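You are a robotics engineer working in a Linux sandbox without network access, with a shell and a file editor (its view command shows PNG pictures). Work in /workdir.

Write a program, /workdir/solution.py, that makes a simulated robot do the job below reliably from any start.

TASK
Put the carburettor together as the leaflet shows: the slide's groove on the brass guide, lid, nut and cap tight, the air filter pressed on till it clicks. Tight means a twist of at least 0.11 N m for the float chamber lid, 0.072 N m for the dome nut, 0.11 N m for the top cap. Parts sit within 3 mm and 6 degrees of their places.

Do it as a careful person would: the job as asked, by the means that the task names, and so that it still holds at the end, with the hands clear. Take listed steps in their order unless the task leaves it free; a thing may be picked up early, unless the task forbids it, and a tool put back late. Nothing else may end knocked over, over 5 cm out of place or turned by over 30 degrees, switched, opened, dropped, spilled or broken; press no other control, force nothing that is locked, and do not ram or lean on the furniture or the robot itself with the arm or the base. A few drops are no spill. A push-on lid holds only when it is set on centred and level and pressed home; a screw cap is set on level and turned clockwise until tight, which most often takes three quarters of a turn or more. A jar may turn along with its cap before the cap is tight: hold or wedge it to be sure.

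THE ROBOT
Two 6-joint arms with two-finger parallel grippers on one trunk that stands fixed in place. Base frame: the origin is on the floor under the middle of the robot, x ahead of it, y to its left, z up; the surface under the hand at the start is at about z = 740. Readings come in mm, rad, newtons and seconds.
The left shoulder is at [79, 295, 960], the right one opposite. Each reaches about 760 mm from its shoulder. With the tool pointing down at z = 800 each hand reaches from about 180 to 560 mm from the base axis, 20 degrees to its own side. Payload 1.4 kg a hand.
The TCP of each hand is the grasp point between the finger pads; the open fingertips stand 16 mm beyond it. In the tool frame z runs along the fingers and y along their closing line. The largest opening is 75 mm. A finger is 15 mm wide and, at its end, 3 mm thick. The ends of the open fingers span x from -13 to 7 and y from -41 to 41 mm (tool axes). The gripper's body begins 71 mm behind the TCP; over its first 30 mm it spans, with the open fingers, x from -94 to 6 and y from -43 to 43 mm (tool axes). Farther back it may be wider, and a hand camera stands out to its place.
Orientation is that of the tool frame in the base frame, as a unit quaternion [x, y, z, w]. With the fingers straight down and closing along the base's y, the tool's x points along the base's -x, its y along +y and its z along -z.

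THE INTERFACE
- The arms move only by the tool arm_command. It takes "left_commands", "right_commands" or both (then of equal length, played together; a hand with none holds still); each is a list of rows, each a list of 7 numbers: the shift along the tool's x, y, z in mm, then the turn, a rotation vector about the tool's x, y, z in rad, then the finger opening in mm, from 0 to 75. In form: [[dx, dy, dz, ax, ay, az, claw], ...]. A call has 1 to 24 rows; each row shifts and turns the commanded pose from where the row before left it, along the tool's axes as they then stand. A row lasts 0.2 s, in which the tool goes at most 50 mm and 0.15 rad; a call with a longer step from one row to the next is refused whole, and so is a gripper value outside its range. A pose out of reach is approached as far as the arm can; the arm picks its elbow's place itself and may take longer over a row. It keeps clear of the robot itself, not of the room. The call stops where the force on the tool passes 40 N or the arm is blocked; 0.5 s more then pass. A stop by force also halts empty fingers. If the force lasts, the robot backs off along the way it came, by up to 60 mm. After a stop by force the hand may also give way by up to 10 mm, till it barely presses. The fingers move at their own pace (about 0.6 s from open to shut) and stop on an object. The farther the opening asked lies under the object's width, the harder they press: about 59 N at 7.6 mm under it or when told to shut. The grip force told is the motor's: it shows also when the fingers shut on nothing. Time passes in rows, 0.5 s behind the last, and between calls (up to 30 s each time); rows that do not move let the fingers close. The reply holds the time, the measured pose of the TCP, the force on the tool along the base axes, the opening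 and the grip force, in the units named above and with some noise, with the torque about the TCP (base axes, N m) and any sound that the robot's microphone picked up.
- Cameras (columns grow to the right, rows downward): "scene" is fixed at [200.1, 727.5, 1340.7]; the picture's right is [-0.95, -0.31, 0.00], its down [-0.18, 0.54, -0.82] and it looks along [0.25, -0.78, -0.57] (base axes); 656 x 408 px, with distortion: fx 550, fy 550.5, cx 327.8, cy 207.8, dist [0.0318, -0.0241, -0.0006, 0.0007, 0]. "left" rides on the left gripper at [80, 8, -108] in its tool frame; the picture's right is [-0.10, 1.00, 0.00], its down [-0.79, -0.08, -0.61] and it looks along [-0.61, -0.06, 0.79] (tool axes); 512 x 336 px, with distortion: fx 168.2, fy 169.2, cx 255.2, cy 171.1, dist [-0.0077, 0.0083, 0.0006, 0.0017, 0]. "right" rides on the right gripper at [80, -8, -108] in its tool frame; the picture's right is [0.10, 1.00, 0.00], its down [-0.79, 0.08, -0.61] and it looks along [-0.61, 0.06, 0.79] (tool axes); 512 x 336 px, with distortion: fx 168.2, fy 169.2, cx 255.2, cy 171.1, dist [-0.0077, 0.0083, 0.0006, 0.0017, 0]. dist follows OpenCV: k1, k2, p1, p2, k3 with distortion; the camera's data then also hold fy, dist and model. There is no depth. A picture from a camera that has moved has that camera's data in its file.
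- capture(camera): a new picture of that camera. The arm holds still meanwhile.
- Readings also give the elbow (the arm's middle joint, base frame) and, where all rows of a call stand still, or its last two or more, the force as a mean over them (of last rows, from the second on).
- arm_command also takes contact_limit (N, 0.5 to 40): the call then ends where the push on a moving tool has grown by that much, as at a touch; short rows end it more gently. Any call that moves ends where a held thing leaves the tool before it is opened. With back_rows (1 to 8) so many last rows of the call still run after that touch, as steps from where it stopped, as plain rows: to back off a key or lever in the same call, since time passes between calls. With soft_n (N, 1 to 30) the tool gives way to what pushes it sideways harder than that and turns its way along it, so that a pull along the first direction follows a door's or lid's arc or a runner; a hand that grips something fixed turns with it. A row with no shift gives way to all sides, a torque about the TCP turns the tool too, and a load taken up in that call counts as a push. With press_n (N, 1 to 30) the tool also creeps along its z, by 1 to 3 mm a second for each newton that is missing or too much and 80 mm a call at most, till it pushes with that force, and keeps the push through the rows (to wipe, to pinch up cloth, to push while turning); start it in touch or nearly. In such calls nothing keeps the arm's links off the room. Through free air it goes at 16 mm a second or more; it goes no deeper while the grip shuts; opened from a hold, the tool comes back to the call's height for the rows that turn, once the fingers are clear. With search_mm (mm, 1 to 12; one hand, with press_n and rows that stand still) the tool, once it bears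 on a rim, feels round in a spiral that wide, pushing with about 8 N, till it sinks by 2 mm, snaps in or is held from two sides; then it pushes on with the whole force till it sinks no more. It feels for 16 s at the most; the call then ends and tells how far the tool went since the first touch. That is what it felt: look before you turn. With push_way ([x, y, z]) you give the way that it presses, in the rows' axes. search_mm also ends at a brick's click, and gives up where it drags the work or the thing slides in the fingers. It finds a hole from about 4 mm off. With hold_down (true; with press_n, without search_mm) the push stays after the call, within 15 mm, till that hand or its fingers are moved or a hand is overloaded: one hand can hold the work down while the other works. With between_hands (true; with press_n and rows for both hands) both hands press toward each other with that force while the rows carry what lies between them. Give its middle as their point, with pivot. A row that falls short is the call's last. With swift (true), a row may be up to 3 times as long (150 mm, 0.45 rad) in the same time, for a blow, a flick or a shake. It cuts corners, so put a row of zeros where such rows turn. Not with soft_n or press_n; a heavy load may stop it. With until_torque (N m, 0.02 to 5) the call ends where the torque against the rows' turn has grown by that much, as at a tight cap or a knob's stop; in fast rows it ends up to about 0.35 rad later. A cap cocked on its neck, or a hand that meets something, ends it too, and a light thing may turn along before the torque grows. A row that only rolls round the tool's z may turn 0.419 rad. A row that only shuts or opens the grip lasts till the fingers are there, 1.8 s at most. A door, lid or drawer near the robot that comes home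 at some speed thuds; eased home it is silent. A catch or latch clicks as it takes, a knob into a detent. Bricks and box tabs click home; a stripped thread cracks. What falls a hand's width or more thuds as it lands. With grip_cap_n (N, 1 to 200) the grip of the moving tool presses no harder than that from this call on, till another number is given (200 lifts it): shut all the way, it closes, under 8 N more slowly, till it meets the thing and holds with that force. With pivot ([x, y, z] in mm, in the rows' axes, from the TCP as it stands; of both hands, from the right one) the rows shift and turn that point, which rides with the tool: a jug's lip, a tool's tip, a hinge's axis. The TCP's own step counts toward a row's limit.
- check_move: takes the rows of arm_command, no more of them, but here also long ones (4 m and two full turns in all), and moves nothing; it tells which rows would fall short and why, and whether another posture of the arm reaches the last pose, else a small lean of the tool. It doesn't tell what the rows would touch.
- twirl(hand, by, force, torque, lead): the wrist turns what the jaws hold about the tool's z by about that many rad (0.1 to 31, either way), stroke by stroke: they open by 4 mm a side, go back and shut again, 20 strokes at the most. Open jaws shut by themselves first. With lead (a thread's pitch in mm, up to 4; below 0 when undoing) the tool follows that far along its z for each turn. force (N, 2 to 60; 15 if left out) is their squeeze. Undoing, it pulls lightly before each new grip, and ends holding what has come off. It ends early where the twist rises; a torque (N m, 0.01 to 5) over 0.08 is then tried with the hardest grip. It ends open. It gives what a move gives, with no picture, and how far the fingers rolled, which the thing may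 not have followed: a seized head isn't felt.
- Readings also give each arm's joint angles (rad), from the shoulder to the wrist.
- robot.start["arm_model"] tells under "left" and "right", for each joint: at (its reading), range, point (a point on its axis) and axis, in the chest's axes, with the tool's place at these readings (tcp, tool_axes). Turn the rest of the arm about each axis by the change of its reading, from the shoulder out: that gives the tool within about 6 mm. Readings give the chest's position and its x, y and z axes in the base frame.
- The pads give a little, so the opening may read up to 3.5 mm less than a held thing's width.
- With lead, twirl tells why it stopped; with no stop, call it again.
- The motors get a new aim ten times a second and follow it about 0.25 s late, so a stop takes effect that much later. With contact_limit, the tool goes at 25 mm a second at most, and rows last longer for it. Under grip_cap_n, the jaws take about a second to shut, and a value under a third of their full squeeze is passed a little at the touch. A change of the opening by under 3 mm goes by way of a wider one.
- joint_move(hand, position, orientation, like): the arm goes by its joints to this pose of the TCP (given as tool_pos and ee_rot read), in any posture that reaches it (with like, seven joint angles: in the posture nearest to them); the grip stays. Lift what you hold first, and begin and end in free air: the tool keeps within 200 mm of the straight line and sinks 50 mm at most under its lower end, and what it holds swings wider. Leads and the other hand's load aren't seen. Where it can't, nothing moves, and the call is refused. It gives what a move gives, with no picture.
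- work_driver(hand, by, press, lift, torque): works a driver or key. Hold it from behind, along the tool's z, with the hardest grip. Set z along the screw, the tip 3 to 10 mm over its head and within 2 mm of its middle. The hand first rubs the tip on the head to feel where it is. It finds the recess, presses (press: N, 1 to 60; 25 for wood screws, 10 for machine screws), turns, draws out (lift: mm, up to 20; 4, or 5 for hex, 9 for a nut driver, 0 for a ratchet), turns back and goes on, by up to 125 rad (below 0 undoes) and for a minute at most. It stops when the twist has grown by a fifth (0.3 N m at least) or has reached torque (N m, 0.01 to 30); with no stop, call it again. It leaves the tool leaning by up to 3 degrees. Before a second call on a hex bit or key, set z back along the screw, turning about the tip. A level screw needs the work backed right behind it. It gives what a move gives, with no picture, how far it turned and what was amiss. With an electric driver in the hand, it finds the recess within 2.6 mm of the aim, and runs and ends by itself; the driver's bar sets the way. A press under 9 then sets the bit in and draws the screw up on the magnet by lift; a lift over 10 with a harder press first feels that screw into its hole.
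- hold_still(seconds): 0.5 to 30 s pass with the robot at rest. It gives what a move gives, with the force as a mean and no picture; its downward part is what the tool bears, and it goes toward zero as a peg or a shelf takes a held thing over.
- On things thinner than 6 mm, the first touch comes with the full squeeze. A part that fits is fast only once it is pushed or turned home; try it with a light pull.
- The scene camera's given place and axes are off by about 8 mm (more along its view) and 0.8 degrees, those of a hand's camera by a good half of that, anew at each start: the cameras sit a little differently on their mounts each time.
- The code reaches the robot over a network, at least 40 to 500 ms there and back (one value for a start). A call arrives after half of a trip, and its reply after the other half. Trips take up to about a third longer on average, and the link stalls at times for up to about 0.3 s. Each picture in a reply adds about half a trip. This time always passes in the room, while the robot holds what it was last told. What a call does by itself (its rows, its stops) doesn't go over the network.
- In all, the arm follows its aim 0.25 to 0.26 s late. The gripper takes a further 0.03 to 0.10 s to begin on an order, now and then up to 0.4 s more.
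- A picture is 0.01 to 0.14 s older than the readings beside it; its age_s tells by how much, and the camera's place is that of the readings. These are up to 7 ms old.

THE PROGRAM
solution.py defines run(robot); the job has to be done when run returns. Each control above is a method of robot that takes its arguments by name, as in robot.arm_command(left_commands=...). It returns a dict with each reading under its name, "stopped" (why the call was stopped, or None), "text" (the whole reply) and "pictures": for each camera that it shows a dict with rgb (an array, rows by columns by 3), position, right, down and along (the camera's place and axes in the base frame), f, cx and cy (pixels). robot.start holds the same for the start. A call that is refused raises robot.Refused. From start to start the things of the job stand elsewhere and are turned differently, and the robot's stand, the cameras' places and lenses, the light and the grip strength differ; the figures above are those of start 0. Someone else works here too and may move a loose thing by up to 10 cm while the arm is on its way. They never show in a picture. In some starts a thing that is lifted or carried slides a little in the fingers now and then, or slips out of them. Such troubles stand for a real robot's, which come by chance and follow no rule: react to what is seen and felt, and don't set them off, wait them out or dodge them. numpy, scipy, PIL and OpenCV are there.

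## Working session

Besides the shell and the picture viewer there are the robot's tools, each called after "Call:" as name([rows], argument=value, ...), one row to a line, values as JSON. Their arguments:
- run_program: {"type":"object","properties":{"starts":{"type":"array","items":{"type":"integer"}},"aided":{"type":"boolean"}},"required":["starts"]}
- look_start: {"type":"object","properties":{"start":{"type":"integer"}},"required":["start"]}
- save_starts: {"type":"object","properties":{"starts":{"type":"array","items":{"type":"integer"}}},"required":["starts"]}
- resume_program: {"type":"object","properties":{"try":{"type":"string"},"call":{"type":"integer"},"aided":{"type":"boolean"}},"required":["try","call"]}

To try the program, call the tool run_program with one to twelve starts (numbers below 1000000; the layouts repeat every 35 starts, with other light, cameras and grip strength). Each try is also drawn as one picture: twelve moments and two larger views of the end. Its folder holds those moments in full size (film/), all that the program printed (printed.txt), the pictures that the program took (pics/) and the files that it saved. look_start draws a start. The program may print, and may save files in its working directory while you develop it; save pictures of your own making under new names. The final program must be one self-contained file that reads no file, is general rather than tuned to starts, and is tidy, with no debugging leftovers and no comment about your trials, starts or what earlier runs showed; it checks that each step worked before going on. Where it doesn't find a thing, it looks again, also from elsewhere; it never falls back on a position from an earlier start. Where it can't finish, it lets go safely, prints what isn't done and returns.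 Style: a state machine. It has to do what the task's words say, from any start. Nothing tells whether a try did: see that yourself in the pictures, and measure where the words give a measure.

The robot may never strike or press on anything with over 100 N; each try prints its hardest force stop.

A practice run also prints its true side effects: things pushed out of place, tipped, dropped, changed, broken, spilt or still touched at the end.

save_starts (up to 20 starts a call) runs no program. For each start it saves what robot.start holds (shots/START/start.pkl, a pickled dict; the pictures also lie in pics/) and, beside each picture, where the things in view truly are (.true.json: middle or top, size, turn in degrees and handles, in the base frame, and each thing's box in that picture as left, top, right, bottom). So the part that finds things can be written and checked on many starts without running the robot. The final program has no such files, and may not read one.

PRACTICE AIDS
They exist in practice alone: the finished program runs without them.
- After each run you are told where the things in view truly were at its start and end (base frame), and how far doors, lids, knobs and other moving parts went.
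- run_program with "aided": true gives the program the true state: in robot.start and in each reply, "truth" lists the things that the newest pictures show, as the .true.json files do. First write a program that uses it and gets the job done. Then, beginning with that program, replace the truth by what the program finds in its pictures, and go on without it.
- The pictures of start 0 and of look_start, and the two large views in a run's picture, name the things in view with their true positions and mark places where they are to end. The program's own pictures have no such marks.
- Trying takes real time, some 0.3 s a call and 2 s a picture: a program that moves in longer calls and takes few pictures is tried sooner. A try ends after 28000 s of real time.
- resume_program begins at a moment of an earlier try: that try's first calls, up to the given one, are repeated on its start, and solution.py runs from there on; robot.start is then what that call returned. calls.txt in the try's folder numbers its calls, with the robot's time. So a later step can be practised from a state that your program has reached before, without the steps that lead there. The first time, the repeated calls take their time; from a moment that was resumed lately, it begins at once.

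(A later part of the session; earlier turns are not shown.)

View /workdir/view/a.png

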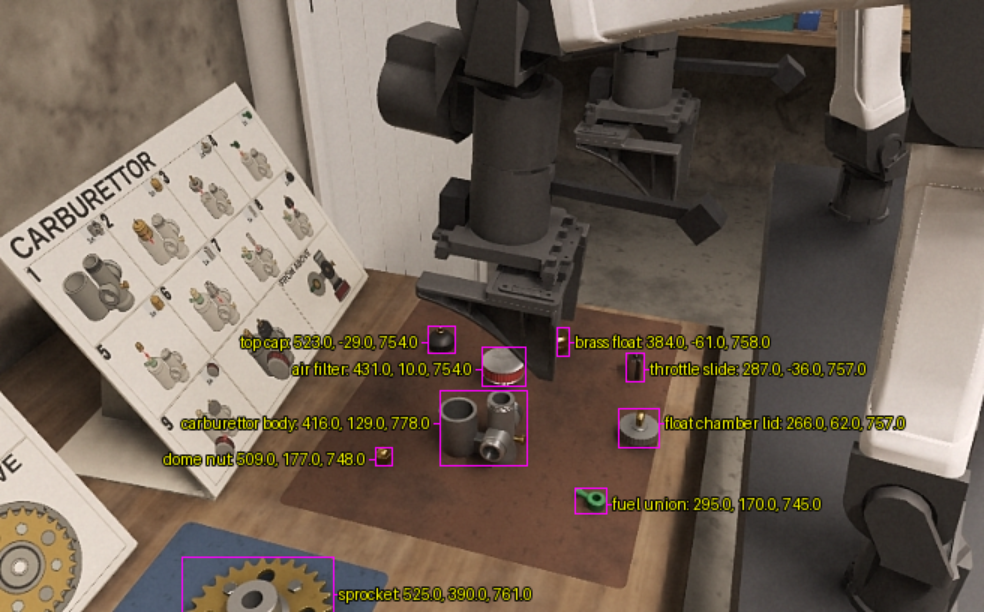

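```bash
cd /workdir; cat mk.sh; wc -l dev/src/*.py dev/*.py | tail -50; cat dev/src/00_head.py dev/src/10_arm.py
```

```text
#!/bin/bash
# mk.sh [checkpoint]: development build
cd /workdir; cat dev/src/*.py dev/devlog.py > solution.py; echo "RESUME = '$1'" >> solution.py; python -m py_compile solution.py && rm -rf __pycache__
    23 dev/e12.py
     9 dev/e13.py
    14 dev/e14.py
    21 dev/e15.py
    25 dev/e16.py
    17 dev/e2.py
    17 dev/e20.py
    30 dev/e3.py
    17 dev/e4.py
    11 dev/e5.py
     5 dev/e6.py
    15 dev/e7.py
    17 dev/e8.py
     9 dev/e9.py
    58 dev/fing.py
    47 dev/flex.py
    47 dev/kin.py
     6 dev/leaf.py
    37 dev/lib0.py
    47 dev/meas.py
    80 dev/off.py
    11 dev/sheet.py
    88 dev/slam0.py
     5 dev/snaps.py
     7 dev/t1.py
    10 dev/t10.py
     5 dev/t11.py
    16 dev/t12.py
    14 dev/t13.py
    14 dev/t14.py
    20 dev/t15.py
    12 dev/t16.py
    13 dev/t17.py
     7 dev/t18.py
    35 dev/t19.py
    25 dev/t2.py
    10 dev/t20.py
    21 dev/t21.py
     9 dev/t22.py
    10 dev/t23.py
    17 dev/t3.py
     5 dev/t4.py
    11 dev/t5.py
    27 dev/t6.py
     9 dev/t7.py
     8 dev/t8.py
    21 dev/t9.py
    14 dev/v.py
    93 dev/x.py
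  3467 total
"""Assembles the carburettor with two soft arms that are steered by their hand cameras."""
from dataclasses import dataclass, field
from enum import Enum, auto

import cv2
import numpy as np
from scipy import sparse
from scipy.sparse.linalg import spsolve
from scipy.spatial import ConvexHull
from scipy.spatial.transform import Rotation

TABLE = 740.0                      # height of the bench top; lengths are in mm, angles in rad
UP = np.array([0.0, 0.0, 1.0])
DEG = np.pi / 180
LEVER = 200.0                      # mm that one rad counts for where shifts and turns are mixed


class Trouble(Exception):
    """A step did not work out."""


# ---------------------------------------------------------------- geometry

def turn(vector):
    return cv2.Rodrigues(np.asarray(vector, float))[0]


def turn_vector(matrix):
    return Rotation.from_matrix(matrix).as_rotvec()


def about_z(angle):
    """The rotation about the vertical by one angle, or by each of many."""
    cosine, sine, zero = np.cos(angle), np.sin(angle), np.zeros(np.shape(angle))
    return np.moveaxis([[cosine, -sine, zero], [sine, cosine, zero], [zero, zero, zero + 1]], (0, 1), (-2, -1))


def wrap(angle, period=2 * np.pi):
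    return (angle + period / 2) % period - period / 2


def unit(vectors):
    return vectors / np.maximum(np.linalg.norm(vectors, axis=-1, keepdims=True), 1e-9)


def length(vector):
    return float(np.linalg.norm(vector))


def heading(vector):
    return float(np.arctan2(vector[1], vector[0]))


def circle(radius, height, count):
    angle = np.linspace(0, 2 * np.pi, count, endpoint=False)
    return np.c_[radius * np.cos(angle), radius * np.sin(angle), np.full(count, height)]


def disc(radius):
    return cv2.getStructuringElement(cv2.MORPH_ELLIPSE, (2 * radius + 1,) * 2)


def blur(image, sigma):
    return cv2.GaussianBlur(image, (0, 0), sigma)


class Pose:
    """A place p and an orientation R, or a row of them."""

    def __init__(self, p=(0, 0, 0), R=None):
        self.p = np.array(p, float)
        self.R = np.eye(3) if R is None else np.array(R, float)

    def __matmul__(self, other):
        return Pose(self.p + (self.R @ other.p[..., None])[..., 0], self.R @ other.R)

    def __call__(self, points):
        return np.asarray(points, float) @ np.swapaxes(self.R, -1, -2) + (self.p[:, None] if self.p.ndim > 1 else self.p)

    def __getitem__(self, index):
        return Pose(self.p[index], self.R[index])

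    def inverse(self):
        return Pose(-self.R.T @ self.p, self.R.T)

    def shifted(self, shift):
        return Pose(self.p + shift, self.R)

    def raised(self, height):
        return self.shifted(np.multiply.outer(height, UP))

    def stepped(self, step):
        """This pose after a step of six numbers: a shift, and a turn times LEVER."""
        return Pose(self.p + step[:3], turn(step[3:] / LEVER) @ self.R)

    def step_to(self, other):
        return np.r_[other.p - self.p, LEVER * turn_vector(other.R @ self.R.T)]

    def turned_about(self, point, vector):
        R = turn(vector)
        return Pose(point + R @ (self.p - point), R @ self.R)

    @property
    def yaw(self):
        return heading(self.R[:, 0])

    @property
    def tilt(self):
        return float(np.arccos(np.clip(self.R[2, 2], -1, 1)))


def standing(x, y, yaw=0.0):
    return Pose([x, y, TABLE], about_z(yaw))


def tool_axes(yaw, lean=0.0):
    """Fingers down with the camera looking along yaw; a lean swings the fingertips that way."""
    return about_z(yaw) @ turn([0, -lean, 0]) @ np.diag([-1.0, 1.0, -1.0])


# ---------------------------------------------------------------- the hand's shape

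class Block:
    """A convex piece of the hand."""

    def __init__(self, corners):
        self.corners = np.array(corners, float)
        hull = ConvexHull(self.corners)
        self.planes = np.unique(hull.equations.round(6), axis=0)
        faces = []
        for face in self.corners[hull.simplices]:
            count = int(np.linalg.norm(face - np.roll(face, 1, 0), axis=1).max() / 4) + 1
            shares = [(i, j, count - i - j) for i in range(count + 1) for j in range(count + 1 - i)]
            faces.append(np.array(shares) @ face / count)
        points = np.vstack(faces)
        self.skin = np.vstack([self.corners, points[np.unique(points // 9, axis=0, return_index=True)[1]]])

    def heights(self, points):
        return points @ self.planes[:, :3].T + self.planes[:, 3]

    def hides(self, points, eye, margin):
        start, end = self.heights(points) - margin, self.heights(eye) - margin
        crossing = start / np.where(np.abs(start - end) < 1e-9, 1e-9, start - end)
        enter = np.where(start > 0, np.where(end < 0, crossing, 2), 0).max(1)
        return enter < np.where((end > 0) & (start <= 0), crossing, 1).min(1)


def box(xs, ys, zs):
    return Block([(x, y, z) for x in xs for y in ys for z in zs])


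# A finger in slices of (z, its far edge's x, its thickness), from the pad's face outward.
FINGER_SLICES = [(16, -4, 3), (3, -15, 5), (-57, -71, 26)]
FINGERS = {side: [Block([(x, side * y, z) for z, far, thick in pair for x in (7, far) for y in (0, thick)])
                  for pair in zip(FINGER_SLICES, FINGER_SLICES[1:])] for side in (-1, 1)}
PALM = [box((-94, 7), (-45, 45), (-101, -57)), box((-78, -10), (-34, 34), (-200, -101))]
CAMERA = Block([(x, y, z) for x, z in ((0, -110), (0, -150), (72, -92), (98, -108), (112, -135), (80, -155))
                for y in (-30, 30)])


def hand_blocks(opening):
    """The blocks of fingers and palm, each with its shift in the tool frame."""
    fingers = [(block, np.array([0, side * opening / 2, 0])) for side in FINGERS for block in FINGERS[side]]
    return fingers + [(block, np.zeros(3)) for block in PALM]


class Hand:
    """A hand at one place and opening."""

    def __init__(self, pose, opening):
        self.pose, self.blocks = pose, hand_blocks(opening)
        self.to_tool = pose.inverse()

    def hides(self, points, eye, margin=1.2):
        points, eye = self.to_tool(points), self.to_tool(eye)
        return np.any([block.hides(points - at, eye - at, margin) for block, at in self.blocks], 0)


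def hand_skin(opening):
    return np.vstack([block.skin + at for block, at in hand_blocks(opening) + [(CAMERA, 0)]])


# ---------------------------------------------------------------- the arms

class Link:
    """The robot's controls; keeps the newest readings and the sounds heard."""

    def __init__(self, robot):
        self.robot = robot
        self.readings = robot.start
        self.sounds = []

    def call(self, name, **arguments):
        reply = getattr(self.robot, name)(**arguments)
        if "left_tool_pos" in reply:
            self.readings = reply
        self.sounds += [str(reply[key]) for key in reply if "sound" in key or "heard" in key]
        return reply


class Arm:
    """One arm, steered joint by joint: each motor's aim leads by what friction holds back."""

    JOINTS = [0, 1, 3, 4, 5, 6]
    STIFFNESS = np.array([80.0, 80.0, 80.0, 10.0, 10.0, 10.0])            # N m per rad
    FRICTION = np.array([11.0, 29.0, 17.0, 23.0, 24.0, 15.0]) / 1000      # rad of lag, play included
    PLAY = np.array([3.6, 2.0, 0.0, 1.5, 3.0, 0.0]) / 1000                # rad that a link lags its motor
    SCATTER = np.array([3.0, 3.5, 5.0, 3.5, 3.0, 3.5]) / 1000             # rad by which a joint misses
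    BIAS_GAIN = np.array([0.15, 0.3, 0.5, 0.3, 0.15, 0.15])
    FRICTION_GAIN = np.array([0.2, 0.35, 0.15, 0.25, 0.3, 0.3])

    def __init__(self, link, side):
        self.link, self.side = link, side
        start = link.readings
        model = start["arm_model"][side]
        chest = Pose(start["chest position"], np.array(start["chest axes"]).T)
        self.zero = np.array(model["at"])[self.JOINTS]
        self.range = np.array(model["range"])[self.JOINTS]
        self.points = chest(np.array(model["point"])[self.JOINTS])
        self.axes = unit(np.array(model["axis"])[self.JOINTS] @ chest.R.T)
        axes = Rotation.from_matrix(np.array(model["tool_axes"]).T).as_matrix()
        self.tool_at_zero = chest @ Pose(model["tcp"], axes)
        self.base = self.points[0]
        self.measure_links()
        self.seen_mount = self.tool_at_zero.inverse() @ given_pose(start["pictures"][side])
        self.cast = grey_of_gripper(start["pictures"][side])
        self.errors = np.zeros(15)          # joint offsets, the camera's step off its mount, the base's shift
        self.drift = Pose()                 # what the newest picture adds to the calibrated model
        self.aim = self.zero.copy()
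        self.claw = 75.0
        self.bias = np.zeros(6)
        self.friction = self.FRICTION.copy()
        self.burden = 0.0                   # N that the hand carries

    # -- kinematics

    def measure_links(self):
        """Finds the links as complex numbers in the arm's upright plane, and which way each joint counts."""
        wrist = self.points[5] + self.axes[5] * (self.axes[5] @ (self.points[4] - self.points[5]))
        self.wrist = self.tool_at_zero.inverse()(wrist)
        flatten = about_z(heading(wrist - self.base)) @ [1, 0, 1j]
        self.links = np.diff(np.vstack([self.points[:4], wrist]), axis=0) @ flatten
        self.bends_at_zero = self.bends(self.tool_at_zero)
        self.senses = np.sign(self.bends(self.chain(self.zero + 0.05)[0]) - self.bends_at_zero)

    def bends(self, poses):
        """The angles between the links for poses of the tool, in closed form."""
        wrist = poses.p + poses.R @ self.wrist - self.base
        way = np.arctan2(wrist[..., 1], wrist[..., 0])
        R = about_z(-way) @ poses.R
        pitch = np.arctan2(R[..., 0, 2], -R[..., 2, 2])
        shoulder, upper, fore, last = self.links
        span = np.hypot(wrist[..., 0], wrist[..., 1]) + 1j * (wrist[..., 2] + abs(last) * np.exp(1j * pitch)) - shoulder
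        cosine = (abs(upper) ** 2 + abs(span) ** 2 - abs(fore) ** 2) / (2 * abs(upper) * abs(span))
        upper_pitch = np.angle(span) + np.arccos(np.clip(cosine, -1, 1))
        fore_pitch = np.angle(span - abs(upper) * np.exp(1j * upper_pitch))
        hinge = -np.cos(pitch)[..., None] * R[..., 0, :] - np.sin(pitch)[..., None] * R[..., 2, :]
        return np.stack([way, upper_pitch, fore_pitch - upper_pitch, pitch - fore_pitch,
                         np.arcsin(R[..., 1, 2]), np.arctan2(hinge[..., 1], hinge[..., 0])], -1)

    def chain(self, q):
        """The tool's pose at these joint angles, and each joint's point and axis."""
        R, p = np.eye(3), np.zeros(3)
        points, axes = np.empty((6, 3)), np.empty((6, 3))
        for j in range(6):
            points[j], axes[j] = R @ self.points[j] + p, R @ self.axes[j]
            R = R @ turn(self.axes[j] * (q[j] - self.zero[j]))
            p = points[j] - R @ self.points[j]
        return Pose(p, R) @ self.tool_at_zero, points, axes

    def jacobian(self, q, point=None):
        tool, points, axes = self.chain(q)
        at = tool.p if point is None else point
        return tool, np.vstack([np.cross(axes, at - points).T, LEVER * axes.T])

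    def postures(self, poses):
        """The readings at which the tool truly is at a pose, or at each of many."""
        poses = (self.drift.inverse() @ poses).shifted(-self.errors[12:])
        return self.zero + self.senses * (self.bends(poses) - self.bends_at_zero) - self.offsets

    @property
    def offsets(self):
        return self.errors[:6] / LEVER

    @property
    def mount(self):
        return self.seen_mount.stepped(self.errors[6:12])

    def model_tool(self, q):
        return self.chain(q + self.offsets)[0].shifted(self.errors[12:])

    def model_camera(self, q):
        return self.model_tool(q) @ self.mount

    def pose_at(self, q):
        """Where the tool truly is when the joints read q."""
        return self.drift @ self.model_tool(q)

    def solve(self, pose):
        """The exact readings for a pose."""
        q = self.postures(pose)
        if self.room(q) < 0:
            raise Trouble("a pose is out of reach")
        J = self.drift.R @ self.jacobian(q + self.offsets)[1].reshape(2, 3, 6)
        return q + np.linalg.solve(J.reshape(6, 6), self.pose_at(q).step_to(pose))

    def room(self, q):
        """How far the joints are from their ends and the elbow from stretching out."""
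        return np.minimum(np.minimum(q - self.range[:, 0], self.range[:, 1] - q).min(-1), q[..., 2] - 0.45)

    def effort(self, poses):
        """How awkward poses are for the arm; endless where it has no room left."""
        q = self.postures(poses)
        room = self.room(q)
        effort = 0.1 * q[..., 5] ** 2 + 0.3 * (q[..., 4] - np.pi / 2) ** 2 + np.maximum(1.2 - q[..., 2], 0)
        return np.where(room > 0.06, effort + 4 * np.maximum(0.2 - room, 0), np.inf)

    def lifted(self, q, angle):
        """The posture with the shoulder raised by an angle and the hand kept upright as far as it goes."""
        return np.minimum(q + angle * np.array([0, -1, 0, 1, 0, 0]), np.maximum(self.range[:, 1] - 0.05, q))

    def bulk(self, q):
        """Balls (centre and radius) that hold the forearm and the hand."""
        tool, points, _ = self.chain(q)
        hand = tool([(-44, 0, -165), (-44, 0, -85), (70, 0, -125), (-12, 0, -25)])
        return np.vstack([np.linspace(points[2], points[3], 4), hand]), np.array([50, 50, 50, 70, 60, 62, 50, 42])

    # -- readings

    def reading(self, name):
        return self.link.readings[self.side + "_" + name]

    @property
    def motors(self):
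        """The joint readings, sharpened with the finer reading of the tool's place."""
        q = np.array(self.reading("joint angles"))[self.JOINTS]
        tool, J = self.jacobian(q)
        J = J[:3]
        return q + J.T @ np.linalg.solve(J @ J.T + 1e4 * np.eye(3), self.reading("tool_pos") - tool.p)

    @property
    def q(self):
        """The joint angles behind the gears' play."""
        motors = self.motors
        return motors - self.PLAY * np.clip((self.aim - motors - self.bias) / (0.5 * self.FRICTION), -1, 1)

    @property
    def pose(self):
        return self.pose_at(self.q)

    @property
    def opening(self):
        return float(self.reading("opening"))

    # -- moving

    def rows_to(self, aims, claw):
        """Rows that take the motors' aim through the given joint angles."""
        rows, here, last = [], self.chain(self.aim)[0], self.aim
        for aim in aims:
            size = np.abs(here.step_to(self.chain(aim)[0]))
            count = int(max(length(size[:3]) / 40, length(size[3:]) / LEVER / 0.13)) + 1
            for i in range(1, count + 1):
                there = self.chain(last + (aim - last) * i / count)[0]
                step = here.inverse() @ there
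                rows.append([*step.p.tolist(), *turn_vector(step.R).tolist(), float(claw)])
                here = there
            last = aim
        return rows

    def play(self, aims, claw=None, **options):
        """Sends the aims; a call that is cut short is trouble."""
        self.claw = self.claw if claw is None else claw
        aims = [np.clip(aim, self.range[:, 0] + 0.01, self.range[:, 1] - 0.01) for aim in aims]
        rows = self.rows_to(aims, self.claw)
        self.aim = aims[-1]
        for i in range(0, len(rows), 24):
            self.heed(self.link.call("arm_command", **{self.side + "_commands": rows[i:i + 24]}, **options))

    def heed(self, reply):
        fault = reply["stopped"] or next((reply[key] for key in reply if "reach" in key), None)
        if fault:
            self.regain_aim()
            raise Trouble(f"the {self.side} arm stopped: {fault}")

    def regain_aim(self):
        """Gives the motors a known aim again, where they stand."""
        self.aim = self.motors
        tool = self.chain(self.aim)[0]
        try:
            self.link.call("joint_move", hand=self.side, position=tool.p.tolist(),
                           orientation=Rotation.from_matrix(tool.R).as_quat().tolist(),
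                           like=np.insert(self.aim, 2, 0.0).tolist())
        except self.link.robot.Refused:
            pass

    def lead(self, q, way):
        """How far the aims must lie beyond q for the joints to move that way."""
        return self.bias + way * self.friction + self.strain(q, UP * self.burden)

    def strain(self, q, force, point=None):
        """How far the aims must lie beyond q for the tool to push with a force at a point."""
        point = None if point is None else self.drift.inverse()(point) - self.errors[12:]
        return self.jacobian(q + self.offsets, point)[1][:3].T @ force / 1000 / self.STIFFNESS

    def push(self, path, forces, point):
        """Moves along a path of angles while the tool pushes with the forces at a point."""
        aims, held, way = [], self.q, np.zeros(6)
        for i, (q, force) in enumerate(zip(path, forces)):
            ahead = path[min(i + 1, len(path) - 1)] - held
            way = np.clip(0.5 * way + ahead / 0.008, -1, 1)
            aims.append(q + self.lead(q, 0.8 * way) + self.strain(q, force, point))
            held = q
        self.play(aims + aims[-1:])

    def relax(self):
        """Puts the aims where the joints are, so that the arm pushes on nothing."""
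        aim = self.q + self.lead(self.q, 0)
        self.play([(self.aim + aim) / 2, aim])

    def follow(self, path, claw=None, free=True):
        """Moves the joints along a path of angles, the aim leading each joint the way it goes.

        In free air it also learns how far the aims have to lead."""
        held = since = self.q
        aim, way, aims = self.aim, np.zeros(6), []
        for i, q in enumerate(path):
            ahead = path[min(i + 2, len(path) - 1)] - held
            new = np.where(np.abs(ahead) > 0.003, np.sign(ahead), way)
            if i == 0:
                aims.append(np.where(new != 0, held + self.lead(held, 0.8 * new), aim))
            since, way = np.where(new != way, held, since), new
            held = np.where((q - held) * way > 0, q, held)
            aim = np.where(way != 0, held + self.lead(held, way), aim)
            aims.append(aim)
        self.play(aims + aims[-1:], claw)
        if free:
            self.learn(way, (self.q - since) * way > 0.006, np.abs(held - since) > 0.006)

    def learn(self, way, slid, should_slide):
        """Joints that slid show how far they lag behind the aim; those that stuck, how far at least."""
        surprise = self.aim - self.q - self.lead(self.q, way)
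        surprise = np.where(slid | should_slide, np.clip(surprise, -0.015, 0.015), 0)
        self.bias = np.clip(self.bias + self.BIAS_GAIN * surprise, -0.03, 0.03)
        self.friction = np.clip(self.friction + self.FRICTION_GAIN * surprise * way,
                                0.4 * self.FRICTION, 2 * self.FRICTION)

    def glide(self, goal, pace=6.0, free=True):
        """Moves the tool in a straight line, by pace mm a row."""
        here = self.pose
        step = here.step_to(goal)
        count = int(max(length(step[:3]), 1.3 * length(step[3:])) / pace) + 1
        self.follow([self.solve(here.stepped(step * (i + 1) / count)) for i in range(count)], free=free)

    def edge(self, goal, point, joints):
        """Moves a point of the tool a short way toward its goal with some joints; the others stay put."""
        q = self.q
        J = self.jacobian(q + self.offsets, self.chain(q + self.offsets)[0](point))[1][:, joints]
        weights = np.array([1, 1, 1, 0.2, 0.2, 0.2])
        step = np.zeros(6)
        step[joints] = np.linalg.lstsq(J * weights[:, None], np.r_[self.miss(goal, point), 0, 0, 0], rcond=None)[0]
        count = int(length(self.miss(goal, point)) / 2) + 1
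        self.follow(list(np.linspace(q, q + step, count + 1)[1:]), free=False)

    def arc(self, centre, angle):
        """Joint angles that take the tool round an upright axis."""
        here, count = self.pose, int(abs(angle) / 0.11) + 1
        return [self.solve(here.turned_about(centre, UP * angle * (i + 1) / count)) for i in range(count)]

    def lower(self, depth):
        """Lowers the tool straight down, but not far against a hindrance; returns the depth that is missing."""
        start, asked, sunk = self.pose, 0.0, 0.0
        while sunk < depth - 0.7 and asked < sunk + 7:
            asked = max(asked, sunk) + np.clip(depth + 0.5 - max(asked, sunk), 2.5, 4)
            self.glide(start.raised(-asked), 2.5, free=False)
            sunk = start.p[2] - self.pose.p[2]
        return depth - sunk

    def miss(self, goal, point=(0, 0, 0)):
        """The shift that takes a point of the tool to where it is at goal."""
        return goal(point) - self.pose(point)

    def trim(self, goal, allowed, point=(0, 0, 0), spare=None, tries=8):
        """Nudges single joints till a point of the tool is at its goal.

        allowed: the miss that may remain along and about the base axes (mm and degrees).
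        spare: a joint that stays as it is and will take up its share of the miss later."""
        scale = np.array(allowed, float) * [1, 1, 1, DEG * LEVER, DEG * LEVER, DEG * LEVER]
        for attempt in range(tries + 1):
            q, pose = self.q, self.pose
            miss = np.r_[self.miss(goal, point), pose.step_to(goal)[3:]]
            J = self.jacobian(q + self.offsets, self.chain(q + self.offsets)[0](point))[1]
            if spare is not None:
                keep = np.eye(6) - np.outer(J[:, spare], J[:3, spare] @ np.eye(3, 6)) / length(J[:3, spare]) ** 2
                miss, J = keep @ miss, keep @ J
            miss, J = miss / scale, J / scale[:, None]
            if np.abs(miss).max() < 1 or attempt == tries:
                return np.abs(miss).max() < 1
            best = (np.inf, None)
            for choice in np.mgrid[(slice(2),) * 6].reshape(6, -1).T[1:].astype(bool):
                if spare is None or not choice[spare]:
                    A = J[:, choice]
                    step = np.zeros(6)
                    step[choice] = np.linalg.solve(A.T @ A + 20 * np.eye(choice.sum()), A.T @ miss)
                    noise = ((A * self.SCATTER[choice]) ** 2).sum()
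                    cost = ((miss - J @ step) ** 4).sum() ** 0.5 + 0.4 * noise + 0.02 * choice.sum()
                    best = min(best, (cost, step), key=lambda option: option[0])
            self.nudge(best[1])

    def nudge(self, step):
        """Turns joints by small angles; a step too small to break a joint loose starts with one back."""
        q = self.q
        small = (step != 0) & (np.abs(step) < 0.008)
        back = q + np.where(small, step, 0) + small * 0.014 * np.sign(self.jacobian(q)[1][2] + 1e-9)
        goal = q + step
        count = int(np.abs(step).max() / 0.04) + 2
        self.follow([back] * (3 * small.any()) + list(np.linspace(back, goal, count + 1)[1:]))

    def grip(self, claw, **options):
        self.play([self.aim] * 2, claw, **options)

    def holds(self, width):
        return width - 4.5 < self.opening < width + 3


def play_together(plans):
    """Sends each arm its aims, in one call."""
    rows = {arm.side + "_commands": arm.rows_to(aims, arm.claw) for arm, aims in plans.items()}
    for arm, aims in plans.items():
        arm.aim = aims[-1]
    fault = arm.link.call("arm_command", **rows)["stopped"]
    if fault:
        for arm in plans:
            arm.regain_aim()
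        raise Trouble(f"the arms stopped: {fault}")
```

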